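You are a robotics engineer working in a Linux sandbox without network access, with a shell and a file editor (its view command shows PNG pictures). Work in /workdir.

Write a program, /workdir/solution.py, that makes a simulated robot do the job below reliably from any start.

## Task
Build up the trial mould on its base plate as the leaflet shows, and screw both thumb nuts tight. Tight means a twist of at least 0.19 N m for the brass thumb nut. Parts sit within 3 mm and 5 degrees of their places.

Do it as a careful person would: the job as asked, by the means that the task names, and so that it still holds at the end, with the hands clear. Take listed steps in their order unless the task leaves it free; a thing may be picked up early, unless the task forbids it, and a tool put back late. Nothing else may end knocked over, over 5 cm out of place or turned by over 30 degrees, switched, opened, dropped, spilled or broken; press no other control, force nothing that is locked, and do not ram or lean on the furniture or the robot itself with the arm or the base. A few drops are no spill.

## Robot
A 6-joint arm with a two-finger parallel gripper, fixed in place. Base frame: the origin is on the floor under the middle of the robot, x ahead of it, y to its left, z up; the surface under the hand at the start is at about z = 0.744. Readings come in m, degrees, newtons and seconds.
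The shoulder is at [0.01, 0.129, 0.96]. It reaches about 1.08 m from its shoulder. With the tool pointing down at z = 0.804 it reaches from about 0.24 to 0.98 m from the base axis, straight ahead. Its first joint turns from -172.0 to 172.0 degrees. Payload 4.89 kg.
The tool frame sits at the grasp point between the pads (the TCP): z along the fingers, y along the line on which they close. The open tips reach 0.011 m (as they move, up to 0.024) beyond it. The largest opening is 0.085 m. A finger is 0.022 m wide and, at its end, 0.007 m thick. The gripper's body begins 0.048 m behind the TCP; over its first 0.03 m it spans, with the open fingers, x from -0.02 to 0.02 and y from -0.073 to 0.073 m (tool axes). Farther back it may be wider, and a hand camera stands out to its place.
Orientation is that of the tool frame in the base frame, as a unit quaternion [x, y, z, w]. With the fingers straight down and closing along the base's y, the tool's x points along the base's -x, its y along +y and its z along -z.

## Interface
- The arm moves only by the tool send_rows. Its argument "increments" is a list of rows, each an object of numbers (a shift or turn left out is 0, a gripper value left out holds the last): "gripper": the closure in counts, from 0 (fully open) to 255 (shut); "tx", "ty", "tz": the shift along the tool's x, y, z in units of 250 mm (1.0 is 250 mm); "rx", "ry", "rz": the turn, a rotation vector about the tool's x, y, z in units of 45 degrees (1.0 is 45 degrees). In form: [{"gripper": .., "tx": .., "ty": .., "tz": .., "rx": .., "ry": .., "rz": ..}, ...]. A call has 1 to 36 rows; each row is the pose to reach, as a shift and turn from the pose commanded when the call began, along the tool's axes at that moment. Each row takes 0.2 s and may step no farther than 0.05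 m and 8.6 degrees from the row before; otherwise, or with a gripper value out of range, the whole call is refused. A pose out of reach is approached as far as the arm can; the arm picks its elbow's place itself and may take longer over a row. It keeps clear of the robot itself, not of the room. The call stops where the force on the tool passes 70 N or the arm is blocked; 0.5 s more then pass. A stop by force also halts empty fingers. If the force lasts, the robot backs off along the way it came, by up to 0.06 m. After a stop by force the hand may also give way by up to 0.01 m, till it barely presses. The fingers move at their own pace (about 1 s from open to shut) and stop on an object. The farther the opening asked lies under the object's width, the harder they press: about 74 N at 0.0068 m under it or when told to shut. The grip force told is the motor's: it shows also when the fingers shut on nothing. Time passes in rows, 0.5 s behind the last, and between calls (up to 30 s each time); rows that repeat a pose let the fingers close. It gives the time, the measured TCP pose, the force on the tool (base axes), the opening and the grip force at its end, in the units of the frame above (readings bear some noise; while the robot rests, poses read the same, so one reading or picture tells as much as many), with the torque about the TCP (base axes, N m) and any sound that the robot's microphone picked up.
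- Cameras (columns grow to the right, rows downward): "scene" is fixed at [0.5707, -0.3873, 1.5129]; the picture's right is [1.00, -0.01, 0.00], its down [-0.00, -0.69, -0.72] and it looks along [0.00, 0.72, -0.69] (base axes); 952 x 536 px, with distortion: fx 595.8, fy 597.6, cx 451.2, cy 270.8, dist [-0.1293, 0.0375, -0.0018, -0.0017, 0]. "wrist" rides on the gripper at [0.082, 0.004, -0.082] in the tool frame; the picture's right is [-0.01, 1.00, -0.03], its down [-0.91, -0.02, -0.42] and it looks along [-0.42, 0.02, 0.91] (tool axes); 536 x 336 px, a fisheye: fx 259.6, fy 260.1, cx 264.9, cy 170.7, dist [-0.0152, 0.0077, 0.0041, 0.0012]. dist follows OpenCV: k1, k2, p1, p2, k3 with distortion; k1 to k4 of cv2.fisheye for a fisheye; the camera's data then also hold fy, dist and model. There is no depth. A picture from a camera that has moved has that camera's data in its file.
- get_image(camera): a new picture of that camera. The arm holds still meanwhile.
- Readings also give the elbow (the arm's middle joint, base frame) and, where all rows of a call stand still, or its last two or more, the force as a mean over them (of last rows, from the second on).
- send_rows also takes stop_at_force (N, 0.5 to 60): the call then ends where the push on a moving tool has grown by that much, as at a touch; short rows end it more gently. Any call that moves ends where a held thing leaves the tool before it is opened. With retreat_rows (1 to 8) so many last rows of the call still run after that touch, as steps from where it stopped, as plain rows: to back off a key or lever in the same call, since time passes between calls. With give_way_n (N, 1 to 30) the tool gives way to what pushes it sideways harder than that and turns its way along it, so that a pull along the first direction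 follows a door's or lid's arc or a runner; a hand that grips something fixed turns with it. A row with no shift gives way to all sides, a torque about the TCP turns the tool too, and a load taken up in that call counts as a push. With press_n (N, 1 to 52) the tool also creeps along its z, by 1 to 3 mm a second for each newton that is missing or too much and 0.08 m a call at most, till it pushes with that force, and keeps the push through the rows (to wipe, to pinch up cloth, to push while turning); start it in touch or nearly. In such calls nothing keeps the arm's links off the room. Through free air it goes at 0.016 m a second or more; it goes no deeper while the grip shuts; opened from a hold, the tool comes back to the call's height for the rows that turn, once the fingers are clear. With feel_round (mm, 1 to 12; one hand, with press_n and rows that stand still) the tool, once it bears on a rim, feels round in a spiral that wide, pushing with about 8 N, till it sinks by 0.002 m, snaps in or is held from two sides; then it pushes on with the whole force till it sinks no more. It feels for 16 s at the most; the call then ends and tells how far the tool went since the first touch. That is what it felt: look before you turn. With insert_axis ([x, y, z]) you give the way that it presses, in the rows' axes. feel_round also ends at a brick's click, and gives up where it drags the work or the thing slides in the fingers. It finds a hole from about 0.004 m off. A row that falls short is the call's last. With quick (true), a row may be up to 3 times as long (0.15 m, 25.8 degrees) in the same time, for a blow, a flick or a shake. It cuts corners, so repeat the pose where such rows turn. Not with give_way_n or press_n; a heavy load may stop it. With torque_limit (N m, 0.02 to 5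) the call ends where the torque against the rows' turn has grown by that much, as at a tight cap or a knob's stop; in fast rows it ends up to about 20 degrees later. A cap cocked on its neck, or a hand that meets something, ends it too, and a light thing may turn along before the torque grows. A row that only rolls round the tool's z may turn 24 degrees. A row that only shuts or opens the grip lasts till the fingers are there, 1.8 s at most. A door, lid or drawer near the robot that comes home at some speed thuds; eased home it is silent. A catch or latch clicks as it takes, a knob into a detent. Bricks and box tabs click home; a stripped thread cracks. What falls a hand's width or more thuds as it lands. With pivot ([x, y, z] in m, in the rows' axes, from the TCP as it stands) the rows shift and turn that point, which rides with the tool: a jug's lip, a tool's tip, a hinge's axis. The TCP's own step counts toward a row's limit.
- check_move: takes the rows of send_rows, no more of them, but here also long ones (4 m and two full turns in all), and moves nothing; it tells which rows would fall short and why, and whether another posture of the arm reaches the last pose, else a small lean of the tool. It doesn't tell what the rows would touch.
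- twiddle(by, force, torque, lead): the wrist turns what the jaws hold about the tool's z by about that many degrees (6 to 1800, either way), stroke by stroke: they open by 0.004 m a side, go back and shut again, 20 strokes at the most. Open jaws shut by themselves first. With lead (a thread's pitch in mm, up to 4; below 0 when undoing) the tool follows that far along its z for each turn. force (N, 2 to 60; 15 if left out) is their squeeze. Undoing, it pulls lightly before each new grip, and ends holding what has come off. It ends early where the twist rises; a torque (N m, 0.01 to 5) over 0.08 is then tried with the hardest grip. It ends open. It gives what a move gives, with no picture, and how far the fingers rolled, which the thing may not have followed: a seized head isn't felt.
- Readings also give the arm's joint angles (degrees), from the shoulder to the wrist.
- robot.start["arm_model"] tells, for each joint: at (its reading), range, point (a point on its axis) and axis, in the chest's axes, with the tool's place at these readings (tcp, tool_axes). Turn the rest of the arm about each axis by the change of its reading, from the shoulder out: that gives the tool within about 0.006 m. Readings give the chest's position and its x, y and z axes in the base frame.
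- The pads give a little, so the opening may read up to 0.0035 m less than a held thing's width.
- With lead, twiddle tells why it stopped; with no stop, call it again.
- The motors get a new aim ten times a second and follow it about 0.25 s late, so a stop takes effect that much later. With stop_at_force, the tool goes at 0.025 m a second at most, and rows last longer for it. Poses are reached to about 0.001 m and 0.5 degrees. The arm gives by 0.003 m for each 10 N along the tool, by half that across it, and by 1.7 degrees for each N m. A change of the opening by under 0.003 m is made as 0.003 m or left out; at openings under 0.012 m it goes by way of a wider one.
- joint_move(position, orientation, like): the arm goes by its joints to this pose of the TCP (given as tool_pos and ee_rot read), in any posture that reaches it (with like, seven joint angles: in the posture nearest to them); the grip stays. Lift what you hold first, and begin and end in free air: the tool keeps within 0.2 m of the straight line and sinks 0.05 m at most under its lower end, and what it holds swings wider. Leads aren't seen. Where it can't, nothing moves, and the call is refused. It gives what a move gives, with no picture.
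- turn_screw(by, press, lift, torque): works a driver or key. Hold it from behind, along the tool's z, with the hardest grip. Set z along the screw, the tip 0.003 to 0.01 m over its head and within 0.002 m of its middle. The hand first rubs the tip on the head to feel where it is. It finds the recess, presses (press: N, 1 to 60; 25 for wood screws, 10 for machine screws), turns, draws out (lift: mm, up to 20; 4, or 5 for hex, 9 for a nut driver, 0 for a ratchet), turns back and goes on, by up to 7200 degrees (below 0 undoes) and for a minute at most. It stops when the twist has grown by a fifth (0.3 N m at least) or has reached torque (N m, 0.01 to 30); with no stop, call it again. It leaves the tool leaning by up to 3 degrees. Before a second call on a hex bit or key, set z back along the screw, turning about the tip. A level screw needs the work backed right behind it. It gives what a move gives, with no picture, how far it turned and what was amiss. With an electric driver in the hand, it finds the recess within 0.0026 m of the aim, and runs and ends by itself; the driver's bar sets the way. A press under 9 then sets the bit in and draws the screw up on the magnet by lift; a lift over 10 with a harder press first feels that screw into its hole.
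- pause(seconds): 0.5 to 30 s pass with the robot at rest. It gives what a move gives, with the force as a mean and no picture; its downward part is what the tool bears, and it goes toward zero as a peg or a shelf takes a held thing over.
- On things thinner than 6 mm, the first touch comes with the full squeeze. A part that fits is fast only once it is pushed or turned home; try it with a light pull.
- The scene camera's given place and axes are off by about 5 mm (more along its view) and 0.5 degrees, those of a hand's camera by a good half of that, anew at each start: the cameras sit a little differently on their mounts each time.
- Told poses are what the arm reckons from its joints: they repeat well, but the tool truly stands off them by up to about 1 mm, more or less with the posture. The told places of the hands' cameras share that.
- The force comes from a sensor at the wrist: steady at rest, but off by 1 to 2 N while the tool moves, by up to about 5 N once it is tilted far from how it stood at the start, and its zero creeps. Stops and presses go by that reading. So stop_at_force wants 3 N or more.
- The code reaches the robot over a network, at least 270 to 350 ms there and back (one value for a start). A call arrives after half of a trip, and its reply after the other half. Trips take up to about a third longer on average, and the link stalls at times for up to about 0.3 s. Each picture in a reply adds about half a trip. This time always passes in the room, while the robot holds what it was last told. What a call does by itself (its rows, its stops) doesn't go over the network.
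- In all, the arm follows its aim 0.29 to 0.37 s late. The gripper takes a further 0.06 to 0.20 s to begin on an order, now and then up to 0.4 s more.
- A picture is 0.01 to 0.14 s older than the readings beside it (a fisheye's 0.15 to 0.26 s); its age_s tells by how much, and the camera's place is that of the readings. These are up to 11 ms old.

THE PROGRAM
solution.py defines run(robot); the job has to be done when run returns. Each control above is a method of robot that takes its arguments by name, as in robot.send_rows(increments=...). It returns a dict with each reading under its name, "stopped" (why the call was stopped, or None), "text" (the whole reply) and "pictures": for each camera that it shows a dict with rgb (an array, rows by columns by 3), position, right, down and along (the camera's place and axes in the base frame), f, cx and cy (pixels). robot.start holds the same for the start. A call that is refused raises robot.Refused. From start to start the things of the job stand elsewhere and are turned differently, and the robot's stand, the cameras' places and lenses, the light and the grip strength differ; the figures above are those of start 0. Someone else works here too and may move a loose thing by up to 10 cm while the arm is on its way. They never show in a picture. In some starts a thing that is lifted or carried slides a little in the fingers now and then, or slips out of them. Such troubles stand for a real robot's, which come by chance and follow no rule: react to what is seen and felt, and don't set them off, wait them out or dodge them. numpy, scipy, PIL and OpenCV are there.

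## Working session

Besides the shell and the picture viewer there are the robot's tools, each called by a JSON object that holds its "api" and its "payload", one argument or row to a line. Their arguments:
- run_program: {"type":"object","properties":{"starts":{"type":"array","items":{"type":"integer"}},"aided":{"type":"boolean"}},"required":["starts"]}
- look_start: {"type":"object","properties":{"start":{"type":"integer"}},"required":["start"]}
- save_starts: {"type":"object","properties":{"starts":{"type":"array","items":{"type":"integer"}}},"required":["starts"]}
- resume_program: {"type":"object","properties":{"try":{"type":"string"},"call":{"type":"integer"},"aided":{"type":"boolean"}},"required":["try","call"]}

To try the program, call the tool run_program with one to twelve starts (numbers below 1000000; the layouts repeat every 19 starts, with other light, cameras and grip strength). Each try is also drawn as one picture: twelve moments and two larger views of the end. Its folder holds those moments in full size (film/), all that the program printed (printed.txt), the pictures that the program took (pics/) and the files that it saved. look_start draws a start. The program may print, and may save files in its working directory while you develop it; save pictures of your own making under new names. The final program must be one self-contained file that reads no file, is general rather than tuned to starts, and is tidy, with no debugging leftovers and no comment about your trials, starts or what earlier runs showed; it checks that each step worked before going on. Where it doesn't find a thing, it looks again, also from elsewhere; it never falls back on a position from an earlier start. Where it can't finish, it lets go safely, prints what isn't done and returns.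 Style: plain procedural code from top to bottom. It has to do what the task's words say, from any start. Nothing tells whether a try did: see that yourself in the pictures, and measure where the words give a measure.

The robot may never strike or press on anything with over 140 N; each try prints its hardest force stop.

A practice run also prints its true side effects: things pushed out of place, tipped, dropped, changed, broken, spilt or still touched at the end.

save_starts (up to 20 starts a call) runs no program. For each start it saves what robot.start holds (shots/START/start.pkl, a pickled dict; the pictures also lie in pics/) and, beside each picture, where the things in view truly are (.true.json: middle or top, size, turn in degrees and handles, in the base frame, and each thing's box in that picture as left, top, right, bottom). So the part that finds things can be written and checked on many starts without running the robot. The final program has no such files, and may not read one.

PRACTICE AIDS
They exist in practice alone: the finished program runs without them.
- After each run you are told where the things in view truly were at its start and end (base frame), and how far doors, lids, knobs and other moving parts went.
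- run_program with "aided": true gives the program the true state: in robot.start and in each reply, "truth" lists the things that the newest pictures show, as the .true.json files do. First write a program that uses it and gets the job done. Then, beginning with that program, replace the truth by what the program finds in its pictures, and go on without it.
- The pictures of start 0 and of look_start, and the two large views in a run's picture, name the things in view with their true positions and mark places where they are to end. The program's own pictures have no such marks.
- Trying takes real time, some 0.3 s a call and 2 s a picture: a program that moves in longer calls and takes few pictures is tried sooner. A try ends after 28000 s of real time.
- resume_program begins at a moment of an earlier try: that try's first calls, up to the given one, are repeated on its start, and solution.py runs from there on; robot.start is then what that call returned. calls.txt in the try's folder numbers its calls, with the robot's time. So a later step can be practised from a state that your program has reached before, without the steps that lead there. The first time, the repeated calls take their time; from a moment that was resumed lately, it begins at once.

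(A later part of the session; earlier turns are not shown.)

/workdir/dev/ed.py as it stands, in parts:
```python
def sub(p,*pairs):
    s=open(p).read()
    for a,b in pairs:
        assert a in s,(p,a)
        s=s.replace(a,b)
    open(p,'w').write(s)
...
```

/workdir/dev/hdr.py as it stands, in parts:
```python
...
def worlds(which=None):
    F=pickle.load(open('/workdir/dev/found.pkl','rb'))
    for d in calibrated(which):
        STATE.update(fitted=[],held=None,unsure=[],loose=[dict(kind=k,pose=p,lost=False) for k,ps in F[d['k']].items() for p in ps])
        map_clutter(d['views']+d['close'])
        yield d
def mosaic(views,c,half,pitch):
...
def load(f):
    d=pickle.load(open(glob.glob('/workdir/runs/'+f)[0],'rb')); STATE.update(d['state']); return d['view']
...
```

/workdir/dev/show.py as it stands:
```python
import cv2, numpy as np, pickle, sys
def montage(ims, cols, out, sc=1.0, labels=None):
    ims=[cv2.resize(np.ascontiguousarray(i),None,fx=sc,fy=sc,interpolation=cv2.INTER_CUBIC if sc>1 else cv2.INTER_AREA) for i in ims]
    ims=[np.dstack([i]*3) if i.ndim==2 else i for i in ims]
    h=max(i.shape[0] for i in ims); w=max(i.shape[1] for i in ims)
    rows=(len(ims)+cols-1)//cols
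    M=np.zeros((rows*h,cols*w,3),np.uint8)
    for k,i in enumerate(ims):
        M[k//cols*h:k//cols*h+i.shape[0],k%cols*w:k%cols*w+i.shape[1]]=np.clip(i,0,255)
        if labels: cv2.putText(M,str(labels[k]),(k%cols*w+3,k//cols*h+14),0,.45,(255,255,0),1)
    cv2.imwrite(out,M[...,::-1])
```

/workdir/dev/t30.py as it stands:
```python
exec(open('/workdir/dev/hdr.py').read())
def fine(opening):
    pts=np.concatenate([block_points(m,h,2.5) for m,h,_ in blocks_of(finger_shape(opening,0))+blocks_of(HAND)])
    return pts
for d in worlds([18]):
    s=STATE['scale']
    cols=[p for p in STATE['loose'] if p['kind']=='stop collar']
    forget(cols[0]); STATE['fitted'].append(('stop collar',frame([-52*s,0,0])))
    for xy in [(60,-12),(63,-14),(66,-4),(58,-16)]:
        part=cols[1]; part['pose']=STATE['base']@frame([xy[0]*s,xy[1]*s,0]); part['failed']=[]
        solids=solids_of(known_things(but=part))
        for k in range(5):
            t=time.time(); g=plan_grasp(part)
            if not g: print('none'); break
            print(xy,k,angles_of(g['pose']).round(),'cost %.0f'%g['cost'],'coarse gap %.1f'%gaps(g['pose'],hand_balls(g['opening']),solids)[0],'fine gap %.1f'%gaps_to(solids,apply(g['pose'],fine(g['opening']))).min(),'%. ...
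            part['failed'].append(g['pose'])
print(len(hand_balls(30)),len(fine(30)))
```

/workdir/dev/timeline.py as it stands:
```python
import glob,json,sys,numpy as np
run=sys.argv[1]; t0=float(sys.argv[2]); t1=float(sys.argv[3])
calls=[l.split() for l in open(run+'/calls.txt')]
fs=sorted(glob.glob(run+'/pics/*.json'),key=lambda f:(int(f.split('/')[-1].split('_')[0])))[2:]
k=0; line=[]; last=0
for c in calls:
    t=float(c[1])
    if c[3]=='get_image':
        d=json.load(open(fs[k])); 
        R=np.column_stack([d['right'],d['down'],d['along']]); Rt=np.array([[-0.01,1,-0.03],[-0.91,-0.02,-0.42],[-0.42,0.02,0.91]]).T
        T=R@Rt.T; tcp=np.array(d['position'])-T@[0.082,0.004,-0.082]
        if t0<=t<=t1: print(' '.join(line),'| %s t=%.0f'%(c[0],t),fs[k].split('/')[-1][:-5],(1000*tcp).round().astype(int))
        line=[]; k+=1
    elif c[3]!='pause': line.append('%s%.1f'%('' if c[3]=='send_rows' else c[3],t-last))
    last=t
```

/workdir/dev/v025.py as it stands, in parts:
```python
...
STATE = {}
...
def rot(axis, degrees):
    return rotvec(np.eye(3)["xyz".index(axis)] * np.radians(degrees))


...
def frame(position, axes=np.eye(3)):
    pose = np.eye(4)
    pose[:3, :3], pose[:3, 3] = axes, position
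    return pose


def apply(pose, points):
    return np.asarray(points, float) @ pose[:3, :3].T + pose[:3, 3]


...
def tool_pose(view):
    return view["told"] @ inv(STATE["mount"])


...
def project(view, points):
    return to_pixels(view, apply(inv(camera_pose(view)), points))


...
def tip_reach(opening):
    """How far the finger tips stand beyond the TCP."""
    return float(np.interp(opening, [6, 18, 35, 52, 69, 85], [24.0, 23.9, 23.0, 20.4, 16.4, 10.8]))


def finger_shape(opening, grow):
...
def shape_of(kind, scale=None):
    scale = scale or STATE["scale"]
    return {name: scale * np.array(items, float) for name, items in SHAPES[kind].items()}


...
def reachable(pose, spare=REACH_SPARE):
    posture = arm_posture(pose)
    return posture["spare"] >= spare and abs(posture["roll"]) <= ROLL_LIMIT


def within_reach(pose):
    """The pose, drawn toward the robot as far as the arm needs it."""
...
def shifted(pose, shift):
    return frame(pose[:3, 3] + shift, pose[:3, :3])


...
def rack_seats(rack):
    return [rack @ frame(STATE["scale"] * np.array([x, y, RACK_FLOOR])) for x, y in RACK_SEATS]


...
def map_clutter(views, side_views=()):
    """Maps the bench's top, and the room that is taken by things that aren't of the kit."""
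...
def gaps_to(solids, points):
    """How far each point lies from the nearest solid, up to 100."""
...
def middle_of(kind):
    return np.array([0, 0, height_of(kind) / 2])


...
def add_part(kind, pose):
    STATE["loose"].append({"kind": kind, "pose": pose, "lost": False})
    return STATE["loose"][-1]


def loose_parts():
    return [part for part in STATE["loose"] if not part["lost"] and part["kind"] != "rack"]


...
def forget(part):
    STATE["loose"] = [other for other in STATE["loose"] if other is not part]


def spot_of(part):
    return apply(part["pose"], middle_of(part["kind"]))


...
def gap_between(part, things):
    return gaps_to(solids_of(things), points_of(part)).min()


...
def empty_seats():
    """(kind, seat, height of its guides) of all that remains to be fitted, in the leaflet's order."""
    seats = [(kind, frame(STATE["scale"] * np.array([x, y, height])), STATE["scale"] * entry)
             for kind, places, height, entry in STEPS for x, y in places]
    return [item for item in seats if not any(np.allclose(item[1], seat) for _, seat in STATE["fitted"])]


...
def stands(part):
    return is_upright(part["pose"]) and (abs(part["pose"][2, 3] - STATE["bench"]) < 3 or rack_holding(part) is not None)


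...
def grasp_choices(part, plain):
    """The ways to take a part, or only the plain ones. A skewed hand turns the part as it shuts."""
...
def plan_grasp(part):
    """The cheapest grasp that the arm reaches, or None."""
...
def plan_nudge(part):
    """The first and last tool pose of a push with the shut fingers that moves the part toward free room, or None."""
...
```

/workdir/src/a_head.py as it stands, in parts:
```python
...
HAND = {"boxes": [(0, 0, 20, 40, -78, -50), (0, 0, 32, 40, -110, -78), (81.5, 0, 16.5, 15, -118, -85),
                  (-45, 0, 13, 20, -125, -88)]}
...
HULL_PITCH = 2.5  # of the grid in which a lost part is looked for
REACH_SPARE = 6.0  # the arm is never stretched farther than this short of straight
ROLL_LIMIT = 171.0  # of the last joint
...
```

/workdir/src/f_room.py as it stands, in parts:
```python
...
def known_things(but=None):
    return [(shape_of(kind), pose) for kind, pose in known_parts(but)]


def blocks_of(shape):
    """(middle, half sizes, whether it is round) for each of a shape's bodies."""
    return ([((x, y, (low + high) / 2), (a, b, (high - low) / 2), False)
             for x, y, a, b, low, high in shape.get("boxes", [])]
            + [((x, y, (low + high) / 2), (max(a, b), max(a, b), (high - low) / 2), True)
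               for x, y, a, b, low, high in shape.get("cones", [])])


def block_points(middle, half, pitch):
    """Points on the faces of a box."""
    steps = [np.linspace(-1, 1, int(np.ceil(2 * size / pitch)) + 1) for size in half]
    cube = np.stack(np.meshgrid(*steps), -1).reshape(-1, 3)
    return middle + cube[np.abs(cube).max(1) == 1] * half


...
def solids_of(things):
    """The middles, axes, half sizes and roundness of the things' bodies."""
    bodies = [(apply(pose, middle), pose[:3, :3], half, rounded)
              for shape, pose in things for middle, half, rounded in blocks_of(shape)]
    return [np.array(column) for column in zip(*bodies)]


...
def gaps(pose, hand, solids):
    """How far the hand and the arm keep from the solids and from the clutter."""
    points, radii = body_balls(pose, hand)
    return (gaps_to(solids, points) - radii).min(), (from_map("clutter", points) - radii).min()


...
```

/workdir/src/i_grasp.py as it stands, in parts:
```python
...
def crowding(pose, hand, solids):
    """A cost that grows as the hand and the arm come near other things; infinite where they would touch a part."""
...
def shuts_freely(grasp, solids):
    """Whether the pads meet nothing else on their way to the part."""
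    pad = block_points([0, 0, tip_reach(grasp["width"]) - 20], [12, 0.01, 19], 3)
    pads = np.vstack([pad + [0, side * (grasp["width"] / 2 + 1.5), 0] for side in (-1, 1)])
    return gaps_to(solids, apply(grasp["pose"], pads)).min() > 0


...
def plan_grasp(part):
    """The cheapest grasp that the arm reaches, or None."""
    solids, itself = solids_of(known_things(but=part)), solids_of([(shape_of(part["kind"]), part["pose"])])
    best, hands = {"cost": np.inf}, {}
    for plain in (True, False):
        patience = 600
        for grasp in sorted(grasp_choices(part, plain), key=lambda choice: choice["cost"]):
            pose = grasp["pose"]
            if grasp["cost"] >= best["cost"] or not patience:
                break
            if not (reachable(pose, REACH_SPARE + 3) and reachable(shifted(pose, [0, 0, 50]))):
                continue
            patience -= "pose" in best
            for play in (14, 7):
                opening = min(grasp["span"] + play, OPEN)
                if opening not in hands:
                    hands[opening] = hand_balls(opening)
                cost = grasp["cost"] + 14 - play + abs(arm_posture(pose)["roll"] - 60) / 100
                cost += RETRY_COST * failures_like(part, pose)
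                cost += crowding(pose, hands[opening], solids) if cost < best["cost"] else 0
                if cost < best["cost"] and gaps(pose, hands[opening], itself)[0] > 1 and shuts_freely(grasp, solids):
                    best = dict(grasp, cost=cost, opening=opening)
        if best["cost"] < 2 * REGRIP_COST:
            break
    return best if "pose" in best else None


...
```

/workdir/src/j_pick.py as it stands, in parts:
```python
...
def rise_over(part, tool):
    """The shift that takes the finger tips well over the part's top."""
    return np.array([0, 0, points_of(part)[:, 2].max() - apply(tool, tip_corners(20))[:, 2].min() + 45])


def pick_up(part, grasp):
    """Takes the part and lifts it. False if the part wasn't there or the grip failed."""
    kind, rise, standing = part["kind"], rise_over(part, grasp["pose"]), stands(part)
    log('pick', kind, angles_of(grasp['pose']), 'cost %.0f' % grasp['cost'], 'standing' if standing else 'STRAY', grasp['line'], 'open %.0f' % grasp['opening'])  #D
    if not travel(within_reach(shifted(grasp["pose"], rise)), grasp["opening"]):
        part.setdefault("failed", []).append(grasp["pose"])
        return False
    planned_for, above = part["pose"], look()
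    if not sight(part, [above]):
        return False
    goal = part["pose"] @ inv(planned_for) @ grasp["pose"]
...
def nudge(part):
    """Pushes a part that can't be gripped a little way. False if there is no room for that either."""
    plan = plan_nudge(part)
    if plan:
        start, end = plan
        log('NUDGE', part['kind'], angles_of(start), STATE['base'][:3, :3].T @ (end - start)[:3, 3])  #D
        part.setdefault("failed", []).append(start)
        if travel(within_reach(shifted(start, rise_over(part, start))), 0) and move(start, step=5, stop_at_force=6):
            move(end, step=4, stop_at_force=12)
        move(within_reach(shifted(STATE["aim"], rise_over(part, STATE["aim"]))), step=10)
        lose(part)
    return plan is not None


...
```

```bash
cd /workdir; cat > dev/events.py <<'E'
import glob,json,sys,numpy as np
# lists stretches of looking round (4 views with no other call between) after the survey
for run in sorted(glob.glob('/workdir/runs/'+sys.argv[1]+'*')):
    calls=[l.split() for l in open(run+'/calls.txt')]
    fs=sorted(glob.glob(run+'/pics/*.json'),key=lambda f:(int(f.split('/')[-1].split('_')[0])))[2:]
    k=0; out=[]
    for c in calls:
        if c[3]=='get_image':
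            d=json.load(open(fs[k]))
            R=np.column_stack([d['right'],d['down'],d['along']]); Rt=np.array([[-0.01,1,-0.03],[-0.91,-0.02,-0.42],[-0.42,0.02,0.91]]).T
            T=R@Rt.T; pitch=np.degrees(np.arcsin(T[2,0]))
            out.append((float(c[1]),fs[k].split('/')[-1].split('_')[0],pitch)); k+=1
    p0=np.median([o[2] for o in out])
    groups=[]; cur=[]
    for o in out+[(0,'',p0)]:
        if o[0]>130 and abs(abs(o[2]-p0)-5)<0.8: cur.append(o)
        else:
            if len(cur)>=4: groups.append('%.0fs:%s(%d)'%(cur[0][0],cur[0][1],len(cur)))
            cur=[]
    print(run[-12:],len(out),'%.0f'%out[-1][0],' '.join(groups))
E
python3 dev/events.py 025
```

```text
025_start200 167 1721 258s:138(8) 348s:179(4) 415s:206(4) 602s:310(8) 687s:348(8) 769s:391(4) 805s:411(4) 1705s:726(4)
025_start201 129 1496 246s:128(4) 445s:238(4) 604s:321(4) 795s:410(4) 1479s:585(4)
025_start202 120 1407 427s:234(4) 1390s:548(4)
025_start203 112 1246 384s:226(4) 1230s:522(4)
025_start204 153 1593 426s:236(4) 552s:302(4) 710s:380(4) 866s:458(8) 1186s:537(8) 1268s:574(4) 1576s:660(4)
025_start205 124 1424 421s:232(4) 1066s:475(4) 1407s:562(4)
025_start206 121 1336 456s:248(4) 601s:327(4) 1319s:551(4)
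025_start207 136 1513 186s:096(4) 464s:249(4) 799s:414(4) 845s:435(4) 1496s:610(4)
025_start208 185 1830 229s:121(8) 296s:155(8) 357s:188(8) 426s:222(8) 512s:262(8) 570s:291(4) 818s:425(4) 1006s:523(4) 1655s:699(4) 1708s:723(4) 1813s:776(4)
025_start209 113 1241 417s:226(4) 1224s:512(4)
025_start210 127 1478 423s:220(4) 468s:244(4) 661s:343(4) 1460s:575(4)
025_start211 113 1242 402s:224(4) 1225s:525(4)
```

```bash
cd /workdir; python3 dev/timeline.py runs/025_start200 235 460 | cut -c1-110; echo; python3 dev/timeline.py runs/025_start200 585 850 | cut -c1-110;  python3 - <<'E'
import sys; sys.path.insert(0,'dev')
import cv2,numpy as np,glob
fs=sorted(glob.glob('runs/025_start200/pics/*wrist.png'))
ids=[f.split('/')[-1][:3] for f in fs]
ims=[]
for i,offs in (('138',(-1,0,5)),('179',(-1,0)),('206',(-1,0)),('310',(-1,0,5)),('348',(-1,5)),('391',(-1,0)),('411',(-1,0))):
    for o in offs:
        k=ids.index(i)+o; im=cv2.imread(fs[k]); cv2.putText(im,ids[k],(5,25),0,.9,(0,0,255),2); ims.append(cv2.resize(im,None,fx=.8,fy=.8,interpolation=cv2.INTER_AREA))
cv2.imwrite('v/k200.png',np.vstack([np.hstack(ims[r*4:r*4+4]) for r in range(4)]))
E
```

```text
1.4 6.7 | 101 t=238 126_wrist [268 637 836]
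3.7 | 104 t=243 129_wrist [267 637 777]
2.1 1.7 4.8 | 109 t=254 135_wrist [511 570 916]
2.9 | 112 t=258 138_wrist [498 647 950]
3.9 | 115 t=264 141_wrist [452 572 950]
4.1 | 118 t=269 145_wrist [530 514 950]
3.7 | 121 t=274 148_wrist [588 579 951]
8.5 | 124 t=285 152_wrist [432 525 892]
3.7 | 127 t=290 155_wrist [401 493 893]
4.1 | 130 t=296 158_wrist [363 525 892]
3.7 | 133 t=301 162_wrist [388 561 892]
9.0 | 136 t=311 165_wrist [391 514 840]
3.8 | 139 t=317 169_wrist [390 513 780]
2.6 3.3 10.3 3.5 1.5 3.6 4.8 | 148 t=348 179_wrist [ 361  704 1011]
3.9 | 151 t=353 183_wrist [ 300  640 1011]
4.1 | 154 t=359 186_wrist [ 364  567 1011]
3.9 | 157 t=364 189_wrist [ 435  619 1011]
12.1 | 160 t=378 193_wrist [356 627 961]
6.5 | 163 t=386 196_wrist [355 628 832]
2.0 6.1 7.1 3.6 1.5 2.4 4.4 | 172 t=415 206_wrist [294 763 950]
3.9 | 175 t=420 209_wrist [240 694 950]
4.1 | 178 t=426 213_wrist [311 628 949]
3.9 | 181 t=431 216_wrist [377 687 950]
11.9 | 184 t=445 219_wrist [298 687 836]
3.7 | 187 t=450 223_wrist [297 687 778]

3.9 | 261 t=586 301_wrist [725 414 849]
2.0 1.9 3.4 | 266 t=595 307_wrist [613 502 970]
4.7 | 269 t=602 310_wrist [583 578 983]
3.9 | 272 t=607 313_wrist [534 503 982]
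4.1 | 275 t=613 316_wrist [611 444 983]
3.9 | 278 t=618 319_wrist [671 509 983]
7.8 | 281 t=628 323_wrist [648 502 912]
3.7 | 284 t=633 326_wrist [639 479 912]
4.2 | 287 t=638 329_wrist [613 486 911]
3.7 | 290 t=644 332_wrist [617 511 912]
11.5 | 293 t=657 335_wrist [640 486 918]
3.9 | 296 t=662 339_wrist [641 487 854]
1.9 3.5 5.8 3.4 1.6 2.4 4.8 | 305 t=687 348_wrist [557 488 983]
3.8 | 308 t=692 351_wrist [493 428 983]
4.1 | 311 t=698 355_wrist [421 493 983]
3.7 | 314 t=703 358_wrist [473 563 983]
7.6 | 317 t=713 361_wrist [616 563 999]
3.9 | 320 t=718 364_wrist [561 494 999]
4.1 | 323 t=724 367_wrist [631 427 999]
3.7 | 326 t=729 370_wrist [697 485 999]
8.0 | 329 t=739 374_wrist [486 482 901]
3.9 | 332 t=744 377_wrist [486 482 838]
1.9 1.9 4.5 | 337 t=754 382_wrist [589 521 891]
1.7 1.9 1.5 1.8 | 343 t=762 388_wrist [589 521 920]
5.4 | 346 t=769 391_wrist [637 545 998]
3.9 | 349 t=775 394_wrist [570 487 998]
4.1 | 352 t=780 398_wrist [501 555 998]
3.9 | 355 t=786 401_wrist [556 623 997]
5.4 | 358 t=793 404_wrist [585 687 834]
3.7 | 361 t=798 407_wrist [584 688 778]
1.9 3.6 | 365 t=805 411_wrist [539 718 949]
3.9 | 368 t=811 414_wrist [535 668 949]
4.1 | 371 t=816 417_wrist [624 631 949]
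3.7 | 374 t=822 421_wrist [631 668 950]
9.3 | 377 t=832 424_wrist [693 642 834]
3.7 | 380 t=838 427_wrist [692 641 777]
```

View /workdir/v/k200.png

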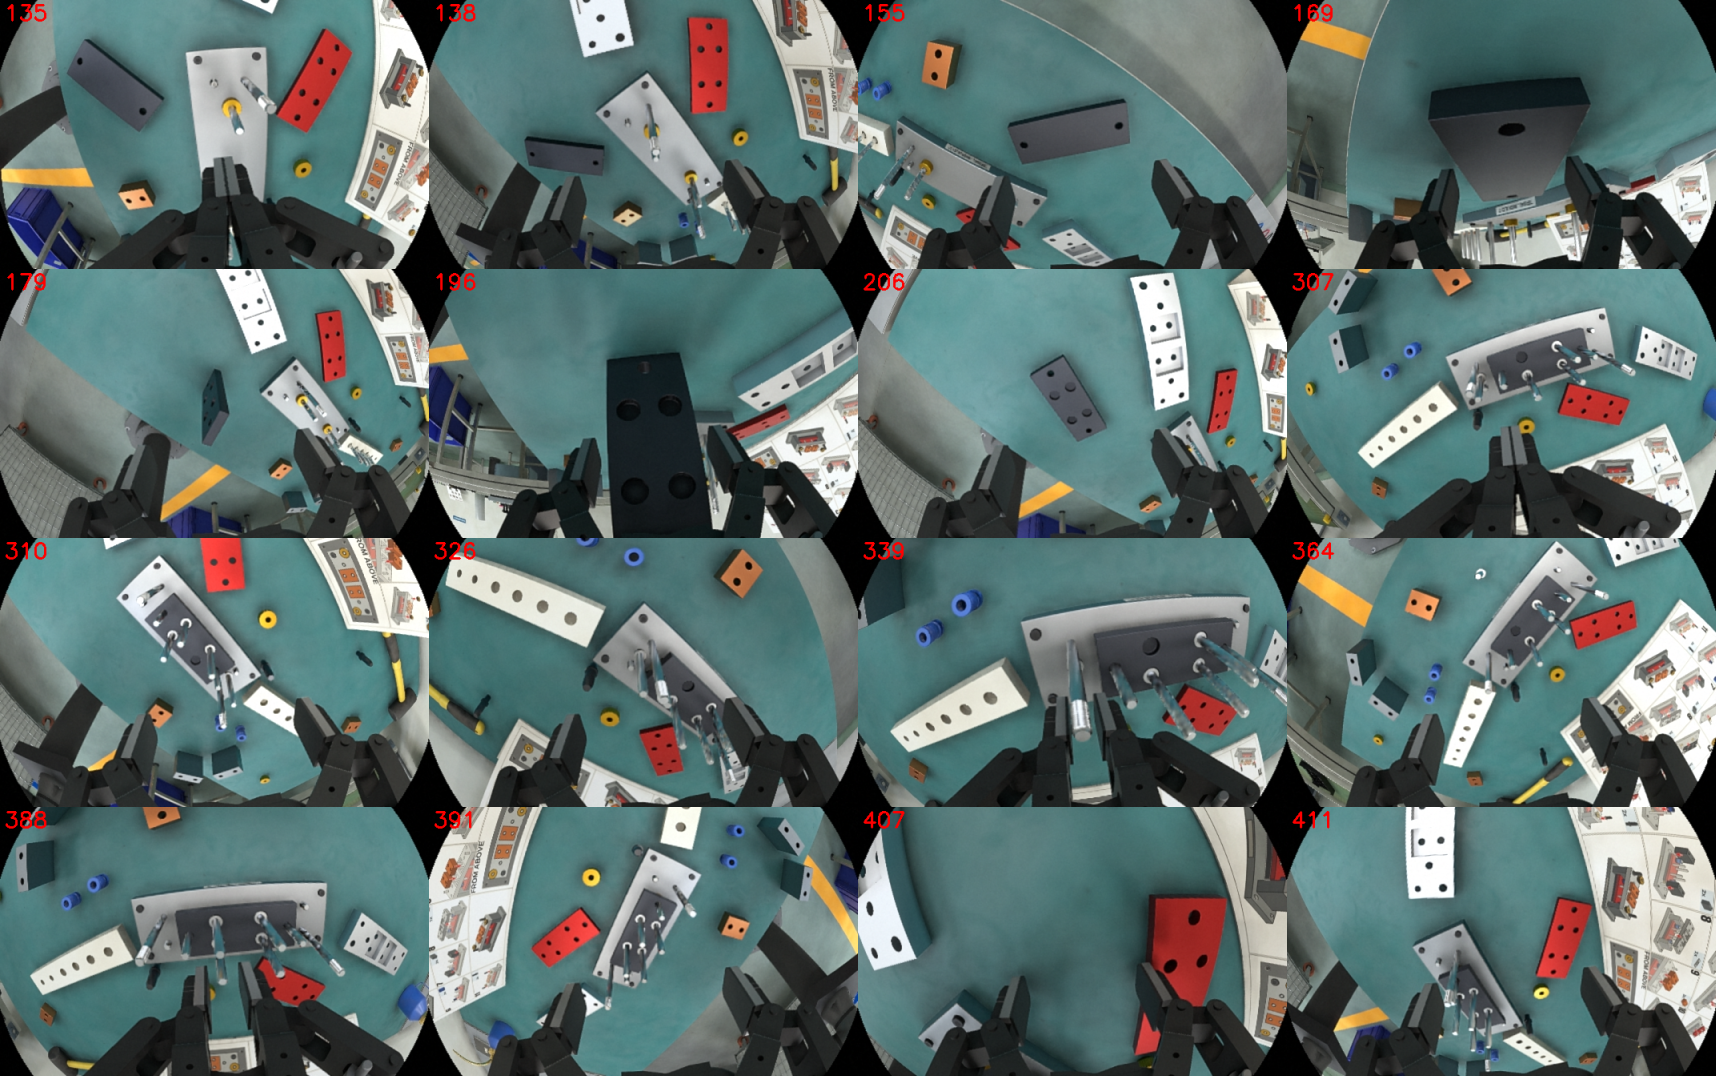

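```bash
cd /workdir; cat dev/ed.py; cat dev/inject.py; cat dev/final.sh dev/build.sh; cat dev/dbg.py; cat dev/S; grep -n "hand_balls" src/*.py
```

```text
def sub(p,*pairs):
    s=open(p).read()
    for a,b in pairs:
        assert a in s,(p,a)
        s=s.replace(a,b)
    open(p,'w').write(s)
def cut(p,a,b,new):
    s=open(p).read(); i=s.index(a); j=s.index(b,i) if b else len(s); open(p,'w').write(s[:i]+new+s[j:])

_carry = carry
INJECT = {'rng': None, 'count': {}}
def carry(goal):
    """dev only: lets the part go somewhere on the way now and then"""
    if INJECT['rng'] is None: INJECT['rng'] = np.random.default_rng(int(STATE['bench'] * 1000))
    rng, kind, robot = INJECT['rng'], STATE['held']['kind'], STATE['robot']
    if INJECT['count'].get(kind, 0) >= 1 or rng.random() > (0.6 if 'plate' in kind else 0.4): return _carry(goal)
    INJECT['count'][kind] = 1
    global send
    _send = send
    def cut_send(poses, opening=None, **o):
        n = int(rng.integers(2, len(poses))); poses = poses[:n]
        if n > 30 and not _send(poses[:-20]): return False
        poses = poses[-20:] if n > 30 else poses
        rows = []
        for i, pose in enumerate(poses + poses[-1:] * 2):
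            step = inv(STATE['aim']) @ pose
            rows.append(dict(zip(("tx", "ty", "tz", "rx", "ry", "rz"), map(float, [*step[:3, 3] / 250, *Rotation.from_matrix(step[:3, :3]).as_rotvec(degrees=True) / 45]))))
            if i >= len(poses) - 3: rows[-1]['gripper'] = counts_for(STATE['opening'] + 10)
        reply = robot.send_rows(increments=rows); log('INJECTED')
        note(dict(reply, stopped='left the tool')); STATE['aim'] = STATE['pose']
        return False
    send = cut_send
    try: return _carry(goal)
    finally: send = _send
#!/bin/bash
cd /workdir; cat src/*.py | grep -v '#D$' > solution.py; python3 -m py_compile solution.py && python3 dev/lint.py; wc -l solution.py; date
#!/bin/bash
cd /workdir; cat src/*.py "$@" > solution.py; python3 -m py_compile solution.py && date
import pickle, os
np.set_printoptions(precision=2, suppress=True, linewidth=200)
LOG = []
KEPT = []
def log(*a):
    r = STATE.get('reply') or {}
    LOG.append('%6.1f ' % r.get('time_s', 0) + ' '.join(str(x) for x in a))
    open('log.txt', 'a').write(LOG[-1] + '\n')
def raw(v): return {k: v[k] for k in ('rgb','told','f','c','dist','fisheye','opening')}
def snapshot(): return pickle.loads(pickle.dumps({k: v for k, v in STATE.items() if k not in ('robot', 'reply', 'views', 'map')}))
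def keep(view, tag, items=()):
    KEPT.append(tag)
    s = snapshot(); s.pop('map', None)
    pickle.dump(dict(view=raw(view), tag=tag, items=items, state=s), open('k%03d_%s.pkl' % (len(KEPT), tag.replace(' ', '_')), 'wb'))
SAVES = []
def save_state():
    tag = '%d_%d' % (len(SAVES), len(STATE['fitted'])); SAVES.append(tag)
    pickle.dump(snapshot(), open('state_%s.pkl' % tag, 'wb'))
    if not os.path.exists('map.pkl'): pickle.dump(dict(STATE['map'], clutter=np.minimum(STATE['map']['clutter'], 255).astype(np.uint8)), open('map.pkl', 'wb'))
    log('state', tag)
def restore(robot, path):
    STATE.clear(); STATE.update(pickle.load(open('/workdir/runs/' + path, 'rb'))); STATE['robot'] = robot
    STATE['map'] = pickle.load(open('/workdir/runs/' + path.split('/')[0] + '/map.pkl', 'rb')); STATE['map']['clutter'] = STATE['map']['clutter'].astype(np.float32)
    rest()

USUAL = ('stopped', 'text', 'time_s', 'tool_pos', 'ee_rot', 'ft_force', 'mean force', 'wrist_torque', 'width', 'finger_force', 'joint', 'elbow', 'chest', 'pictures')
def brief(reply): return ''
def heard(reply):
    t = ' '.join(l for l in reply['text'].split('\n') if not l.startswith(USUAL))
    if t.strip(): log('   SAYS', t)
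#!/usr/bin/env python3
# S [run prefix]: anomalies of the runs of the last batch
import sys,glob,re,time
print(time.ctime())
def short(l):
    l=re.sub(r'\[(.*?)\]',lambda m:'['+' '.join('%.0f'%(float(x)+.01) for x in m[1].split())+']' if re.fullmatch(r'[-\d. e+]*',m[1]) else m[0],l)
    return re.sub(r'  +',' ',l[:4]+l[6:]).replace('ejector pin','epin').replace('score ','').replace('weight ','').replace(' rival ','/')[:170]
pre=sys.argv[1] if len(sys.argv)>1 else sorted(glob.glob('/workdir/runs/*'))[-1].split('/')[-1][:3]
for d in sorted(glob.glob('/workdir/runs/%s*'%pre)):
    try: L=open(d+'/log.txt').read().splitlines()
    except OSError: print(d,'no log'); continue
    n=int(d.split('start')[-1]); st=[l for l in L if ' state ' in l]
    print('==',d.split('/')[-1],'layout',n%19,st[-1] if st else '')
    pick=None
    for l in L:
        t=l[7:].strip(); show=False
        if t.startswith(('pick','ADOPT')): last=t
        if re.match(r'look over \[[- 0.]* 40',t): continue
        if t.startswith('pick') and 'STRAY' not in t: pick=re.sub(r'  +',' ',l.split('standing')[0]); continue
        if t.startswith('pick'): pick=None
        if t.startswith('survey'): show='parts 20' not in t or float(t.split()[1])<.6
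        elif t.startswith('sight'): show=float(t.split()[-1])<.45; l=re.sub(r'\[.*?\]','',l,count=1)
        elif t.startswith('record'): show='None' in t or float(re.search(r'[01]\.\d\d',t)[0])<.48
        elif t.startswith('seen over'): show=float(t.split()[2])<.5 or (abs(float(t.strip(' ]').split()[-1]))>3 and 'nut' not in last)
        elif t.startswith('twiddled'): show=not re.search('None|torque asked',t)
        elif t.startswith('SAYS'): show=not re.search('fingers rolled|first touch',t)
        elif t.startswith('STOP'): show=not re.search('left the tool|sank and bears',t)
        else: show=not re.match('settle|held|base|mend|in tool|state|lowered|rough|thing|pushed|down at|felt',t)
        if show:
            if pick: print(short(pick)); pick=None
            print(short(l))
src/e_survey.py:120:    middle, hand, solids, views = apply(STATE["base"], [0, 0, 25]), hand_balls(OPEN), solids_of(known_things()), []
src/f_room.py:100:def hand_balls(opening, held=None):
src/f_room.py:144:    solids, hand = solids_of(known_things()), hand_balls(max(STATE["opening"], opening or 0), STATE["held"])
src/h_record.py:99:    views, hand, solids = [], hand_balls(OPEN), solids_of(known_things())
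src/i_grasp.py:146:                    hands[opening] = hand_balls(opening)
src/i_grasp.py:172:    hand, choices = hand_balls(held["opening"] + 10), []
src/j_pick.py:66:    points, middle, hand = points_of(part), spot_of(part), hand_balls(0)
src/k_fit.py:50:                + min(1e3, crowding(pose, hand_balls(held["opening"] + 8), solids_of(known_things()))))
```

```bash
cd /workdir; cp -r src dev/src025; python3 - <<'E'
exec(open('dev/ed.py').read())
sub('src/f_room.py',
('''def hand_balls(opening, held=None):
    """x, y, z and radius of balls that cover the hand and what it holds, in the tool's frame."""
    fingers = blocks_of(finger_shape(opening, 0))
    points = [block_points(middle, half, 8 if half[0] < 15 else 14) for middle, half, _ in fingers]
    points += [block_points(middle, half, 14) for middle, half, _ in blocks_of(HAND)]
''','''def hand_balls(opening, held=None, pitch=14):
    """x, y, z and radius of balls that cover the hand and what it holds, in the tool's frame."""
    fingers = blocks_of(finger_shape(opening, 0))
    points = [block_points(middle, half, min(8, pitch) if half[0] < 15 else pitch) for middle, half, _ in fingers]
    points += [block_points(middle, half, pitch) for middle, half, _ in blocks_of(HAND)]
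'''))
sub('src/a_head.py',('''REACH_SPARE =''','''FINE_PITCH = 4.0  # of points on the hand between which no post or pin can pass
REACH_SPARE ='''))
sub('src/i_grasp.py',
('''                    hands[opening] = hand_balls(opening)
''','''                    hands[opening] = hand_balls(opening), hand_balls(opening, pitch=FINE_PITCH)
                rough, fine = hands[opening]
'''),
('''                cost += crowding(pose, hands[opening], solids) if cost < best["cost"] else 0
                if cost < best["cost"] and gaps(pose, hands[opening], itself)[0] > 1 and shuts_freely(grasp, solids):
''','''                if cost >= best["cost"] or cost + crowding(pose, rough, solids) >= best["cost"]:
                    continue
                cost += crowding(pose, fine, solids)
                if cost < best["cost"] and gaps(pose, fine, itself)[0] > 1 and shuts_freely(grasp, solids):
'''))
sub('src/j_pick.py',
('''def pick_up(part, grasp):''','''def rise_clear(part, tool, opening):
    """The same shift, made longer till the hand is also clear of all that stands round the part."""
    rise, hand, solids = rise_over(part, tool), hand_balls(opening, pitch=FINE_PITCH), solids_of(known_things())
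    while gaps(within_reach(shifted(tool, rise)), hand, solids)[0] < 12:
        rise[2] += 5
    return rise


def pick_up(part, grasp):'''),
('''rise_over(part, grasp["pose"]), stands(part)''','''rise_clear(part, grasp["pose"], grasp["opening"]), stands(part)'''),
('''spot_of(part), hand_balls(0)''','''spot_of(part), hand_balls(0, pitch=FINE_PITCH)'''),
('''shifted(start, rise_over(part, start))), 0)''','''shifted(start, rise_clear(part, start, 0))), 0)'''))
E
python3 dev/t30.py
```

```text
(60, -12) 0 [-69.  -7.  -0.] cost 151 coarse gap 2.8 fine gap 2.8 3.2s
(60, -12) 1 [111.   7.   0.] cost 151 coarse gap 2.8 fine gap 2.8 3.3s
(60, -12) 2 [-69.  -7.  -0.] cost 301 coarse gap 2.8 fine gap 2.8 3.7s
(60, -12) 3 [111.   7.   0.] cost 301 coarse gap 2.8 fine gap 2.8 3.2s
(60, -12) 4 [-69.  -7.  -0.] cost 451 coarse gap 2.8 fine gap 2.8 3.9s
(63, -14) 0 [-69. -10.  -0.] cost 153 coarse gap 2.2 fine gap 2.2 3.2s
(63, -14) 1 [111.  10.   0.] cost 154 coarse gap 2.2 fine gap 2.2 3.1s
(63, -14) 2 [-69. -10.  -0.] cost 303 coarse gap 2.2 fine gap 2.2 3.3s
(63, -14) 3 [111.  10.   0.] cost 304 coarse gap 2.2 fine gap 2.2 3.4s
(63, -14) 4 [-69. -10.  -0.] cost 453 coarse gap 2.2 fine gap 2.2 3.7s
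(66, -4) 0 [-39.  -7.  -0.] cost 153 coarse gap 2.2 fine gap 2.2 2.9s
(66, -4) 1 [141.   7.   0.] cost 154 coarse gap 2.2 fine gap 2.2 3.2s
(66, -4) 2 [-39.  -7.  -0.] cost 303 coarse gap 2.2 fine gap 2.2 3.4s
(66, -4) 3 [141.   7.   0.] cost 304 coarse gap 2.2 fine gap 2.2 3.4s
(66, -4) 4 [-39.  -7.  -0.] cost 453 coarse gap 2.2 fine gap 2.2 3.5s
(58, -16) 0 [-89. -15.   0.] cost 180 coarse gap 2.2 fine gap 2.2 3.9s
(58, -16) 1 [91. 15. -0.] cost 181 coarse gap 2.2 fine gap 2.2 4.2s
(58, -16) 2 [-89. -15.   0.] cost 330 coarse gap 2.2 fine gap 2.2 4.5s
(58, -16) 3 [91. 15. -0.] cost 331 coarse gap 2.2 fine gap 2.2 4.8s
(58, -16) 4 [-89. -15.   0.] cost 480 coarse gap 2.2 fine gap 2.2 4.8s
1141 17774
```

```bash
cd /workdir; cat > dev/t31.py <<'E'
exec(open('/workdir/dev/hdr.py').read())
from multiprocessing import Pool
cv2.setNumThreads(1)
def one(k):
    global FINE_PITCH
    out=[]
    for d in worlds([k]):
        for kind,seat,_ in empty_seats():
            res=[]
            for fp in (14,4.0):
                FINE_PITCH=fp; t=time.process_time()
                plans=[p for p in ((plan_grasp(q),q) for q in loose_parts() if q['kind']==kind) if p[0]]
                res.append((min(plans,key=lambda p:p[0]['cost']) if plans else None,time.process_time()-t))
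            (a,ta),(b,tb)=res
            if not b: out.append(f'{k} {kind} NONE old={bool(a)}'); part=[q for q in loose_parts() if q['kind']==kind]; part=part[0] if part else None
            else:
                part=b[1]; more=rise_clear(part,b[0]['pose'],b[0]['opening'])[2]-rise_over(part,b[0]['pose'])[2]
                if more or abs(a[0]['cost']-b[0]['cost'])>3 or a[0]['regrip']!=b[0]['regrip']: out.append(f"{k} {kind} cost {a[0]['cost']:.0f}->{b[0]['cost']:.0f} regrip {a[0]['regrip']}->{b[0]['regrip']} rise+{more:.0f} {ta:.1f}s {tb:.1f}s")
            forget(part); STATE['fitted'].append((kind,seat))
    return out
with Pool(4) as p:
    for o in p.imap(one,range(19)):
        for l in o: print(l)
E
nproc; time OMP_NUM_THREADS=1 OPENBLAS_NUM_THREADS=1 python3 dev/t31.py
```

```text
2
0 ejector pin NONE old=False
0 ejector pin NONE old=False
0 ejector pin NONE old=False
0 ejector pin NONE old=False
1 ejector pin NONE old=False
1 ejector pin NONE old=False
1 ejector pin NONE old=False
1 ejector pin NONE old=False
2 ejector pin NONE old=False
2 ejector pin NONE old=False
2 ejector pin NONE old=False
2 ejector pin NONE old=False
2 retainer plate cost 0->0 regrip False->False rise+5 0.0s 0.0s
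3 ejector pin NONE old=False
3 ejector pin NONE old=False
3 ejector pin NONE old=False
3 ejector pin NONE old=False
4 stop collar cost 42->79 regrip False->False rise+0 0.3s 0.4s
4 ejector pin NONE old=False
4 ejector pin NONE old=False
4 ejector pin NONE old=False
4 ejector pin NONE old=False
5 ejector pin NONE old=False
5 ejector pin NONE old=False
5 ejector pin NONE old=False
5 ejector pin NONE old=False
6 ejector pin NONE old=False
6 ejector pin NONE old=False
6 ejector pin NONE old=False
6 ejector pin NONE old=False
7 ejector pin NONE old=False
7 ejector pin NONE old=False
7 ejector pin NONE old=False
7 ejector pin NONE old=False
8 ejector pin NONE old=False
8 ejector pin NONE old=False
8 ejector pin NONE old=False
8 ejector pin NONE old=False
9 ejector pin NONE old=False
9 ejector pin NONE old=False
9 ejector pin NONE old=False
9 ejector pin NONE old=False
10 ejector pin NONE old=False
10 ejector pin NONE old=False
10 ejector pin NONE old=False
10 ejector pin NONE old=False
11 ejector pin NONE old=False
11 ejector pin NONE old=False
11 ejector pin NONE old=False
11 ejector pin NONE old=False
12 ejector pin NONE old=False
12 ejector pin NONE old=False
12 ejector pin NONE old=False
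12 ejector pin NONE old=False
13 ejector pin NONE old=False
13 ejector pin NONE old=False
13 ejector pin NONE old=False
13 ejector pin NONE old=False
14 ejector pin NONE old=False
14 ejector pin NONE old=False
14 ejector pin NONE old=False
14 ejector pin NONE old=False
15 ejector pin NONE old=False
15 ejector pin NONE old=False
15 ejector pin NONE old=False
15 ejector pin NONE old=False
16 ejector pin NONE old=False
16 ejector pin NONE old=False
16 ejector pin NONE old=False
16 ejector pin NONE old=False
17 ejector pin NONE old=False
17 ejector pin NONE old=False
17 ejector pin NONE old=False
17 ejector pin NONE old=False
18 ejector pin NONE old=False
18 ejector pin NONE old=False
18 ejector pin NONE old=False
18 ejector pin NONE old=False
real	1m36.672s
user	2m50.781s
sys	0m4.409s
```

```bash
cd /workdir; cat > dev/t32.py <<'E'
exec(open('/workdir/dev/hdr.py').read())
from multiprocessing import Pool
cv2.setNumThreads(1)
# small parts at random places on the mould at their own stage
def one(job):
    kind,lying,z,hx,hy=job; rng=np.random.default_rng(1); out=[]
    for d in worlds([18]):
        s=STATE['scale']
        for k,seat,_ in empty_seats():
            if k==kind: break
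            forget([q for q in loose_parts() if q['kind']==k][0]); STATE['fitted'].append((k,seat))
        part=[q for q in loose_parts() if q['kind']==kind][0]; n=0
        r=max(max(c[2:4]) for c in shape_of(kind)['cones'])
        for _ in range(20000):
            xy=rng.uniform([0,-hy],[hx,hy]); yaw=rng.uniform(0,360)
            p=frame([*xy*s,z*s+.3]) if not lying else frame([*xy*s,z*s+r+.3],rot('z',yaw)@rot('y',90))@frame(-middle_of(kind))
            part['pose']=STATE['base']@p
            things=known_things(but=part)
            if gap_between(part,things)<0.1 or gaps_to(solids_of(things),spot_of(part)[None])[0]<4: continue
            g=plan_grasp(part)
            out.append('g' if g else ('n' if plan_nudge(part) else 'X')+'(%.0f,%.0f%s)'%(*xy,',%.0f'%yaw if lying else '')); n+=1
            if n>=16: break
    return job,out
jobs=[('stop collar',0,0,100,35),('stop collar',1,0,100,35),('return spring',0,32,60,24),('return spring',1,32,60,24),('return spring',0,0,100,38),('return spring',1,0,100,38),('ejector pin',0,0,100,38),('ejector pin',1,0,100,38),('ejector pin',1,22,60,22)]
with Pool(4) as p:
    for j,o in p.imap(one,jobs): print(j,' '.join(o),flush=True)
E
time OMP_NUM_THREADS=1 OPENBLAS_NUM_THREADS=1 python3 dev/t32.py
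```

```text
('stop collar', 0, 0, 100, 35) g g g g g g g g g g g g g g g g
('stop collar', 1, 0, 100, 35) g g g g g g g g g g g g g g g gmultiprocessing.pool.RemoteTraceback: 
"""
Traceback (most recent call last):
  File "/workdir/dev/t32.py", line 11, in one
    forget([q for q in loose_parts() if q['kind']==k][0]); STATE['fitted'].append((k,seat))
           ~~~~~~~~~~~~~~~~~~~~~~~~~~~~~~~~~~~~~~~~~~^^^
IndexError: list index out of range
"""

The above exception was the direct cause of the following exception:

Traceback (most recent call last):
  File "/workdir/dev/t32.py", line 26, in <module>
    for j,o in p.imap(one,jobs): print(j,' '.join(o),flush=True)
               ~~~~~~^^^^^^^^^^
IndexError: list index out of range

real	0m50.703s
user	1m20.924s
sys	0m1.523s
```

```bash
cd /workdir; python3 - <<'E'
exec(open('dev/ed.py').read())
sub('dev/hdr.py',("""        map_clutter(d['views']+d['close'])
""","""        for r in [p for p in STATE['loose'] if p['kind']=='rack']:
            for s_ in rack_seats(r['pose']): add_part('ejector pin',s_)
        map_clutter(d['views']+d['close'])
"""))
E
sed -i 's/Pool(4)/Pool(2)/' dev/t31.py dev/t32.py; export OMP_NUM_THREADS=1 OPENBLAS_NUM_THREADS=1; python3 dev/t31.py; timeout 440 python3 dev/t32.py
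```

```text
2 retainer plate cost 0->0 regrip False->False rise+5 0.0s 0.0s
4 stop collar cost 42->79 regrip False->False rise+0 0.3s 0.3s
('stop collar', 0, 0, 100, 35) g g g g g g g g g g g g g g g g
('stop collar', 1, 0, 100, 35) g g g g g g g g g g g g g g g g
('return spring', 0, 32, 60, 24) X(2,12) X(17,-1) X(2,1) X(4,7) X(36,-12) X(31,1) X(9,15) X(47,-15) g g g X(43,16) X(58,-17) X(1,8) g X(50,-21)
('return spring', 1, 32, 60, 24) g g g g n(11,-20,308) g g g g g g g g g g g
('return spring', 0, 0, 100, 38) g g g g g g g g X(77,2) g g g g X(75,-4) g g
('return spring', 1, 0, 100, 38) g g g g g g g g g g g g g g g g
('ejector pin', 0, 0, 100, 38) g g g g g g g g g g g g g g g g
('ejector pin', 1, 0, 100, 38) g g g g g g g g g g g g g g g g
('ejector pin', 1, 22, 60, 22) g g g g g g g g g g g g g g g g
```

```bash
cd /workdir; cat > dev/t33.py <<'E'
exec(open('/workdir/dev/hdr.py').read())
from collections import Counter
kind='return spring'
for d in worlds([18]):
    s=STATE['scale']; print(s)
    for k,seat,_ in empty_seats():
        if k==kind: break
        forget([q for q in loose_parts() if q['kind']==k][0]); STATE['fitted'].append((k,seat))
    part=[q for q in loose_parts() if q['kind']==kind][0]
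    for xy,z in (((50,-21),32),((47,-15),32),((58,-17),32),((2,1),32),((36,-12),32),((77,2),0)):
        part['pose']=STATE['base']@frame([xy[0]*s,xy[1]*s,z*s+.3])
        solids,itself=solids_of(known_things(but=part)),solids_of([(shape_of(kind),part['pose'])]); C=Counter(); H={}
        for g in grasp_choices(part,False):
            p=g['pose']; o=g['span']+7
            if o not in H: H[o]=hand_balls(o,pitch=4)
            h=H[o]
            if not (reachable(p,9) and reachable(shifted(p,[0,0,50]))): C['reach']+=1
            elif gaps_to(solids,apply(p,h[h[:,2]>8,:3])).min()<1: C['tips']+=1
            elif gaps_to(solids,apply(p,h[h[:,2]>-13,:3])).min()<1: C['fingers']+=1
            elif crowding(p,h,solids)==np.inf: C['body']+=1
            elif gaps(p,h,itself)[0]<=1: C['itself']+=1
            elif not shuts_freely(g,solids): C['shut']+=1
            else: C['ok']+=1
        print(xy,dict(C))
E
python3 dev/t33.py
```

```text
0.9908021390793095
(50, -21) {'tips': 4161, 'reach': 369, 'fingers': 6}
(47, -15) {'tips': 4099, 'body': 12, 'fingers': 66, 'reach': 359}
(58, -17) {'body': 42, 'tips': 3949, 'shut': 8, 'fingers': 154, 'reach': 383}
(2, 1) {'tips': 3609, 'body': 108, 'fingers': 366, 'reach': 453}
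(36, -12) {'tips': 4178, 'fingers': 3, 'reach': 355}
(77, 2) {'tips': 4106, 'reach': 430}
```

```bash
cd /workdir; cat > dev/t34.py <<'E'
exec(open('/workdir/dev/hdr.py').read())
ims=[]
fs=sorted(glob.glob('/workdir/runs/022_start115/k*sight_stop_collar.pkl'))[:1]+sorted(glob.glob('/workdir/runs/022_start115/k*round310.pkl'))[:1]
for f in fs:
    d=pickle.load(open(f,'rb')); STATE.update(d['state']); v=d['view']; T=tool_pose(v); w=v['opening']; print(w)
    im=cv2.resize(v['rgb'][170:,90:470],None,fx=4,fy=4,interpolation=cv2.INTER_CUBIC); im=(255*(im/255.)**.55).astype(np.uint8)
    tip=tip_reach(w)
    for side in (-1,1):
        for x,th,col in ((11,0,(255,0,0)),(11,7,(255,255,0)),(7,11,(0,255,0)),(7,15,(255,0,255))):
            P=np.array([[x,side*(w/2+th),tip-z] for z in range(0,45,5)])
            for p in project(v,apply(T,P)): cv2.circle(im,tuple(np.round((p-[90,170]+.5)*4-.5).astype(int)),2,col,-1)
    ims.append(im)
montage(ims,1,'v/fing.png')
E
python3 dev/t34.py
```

```text
34.0
85.3
```

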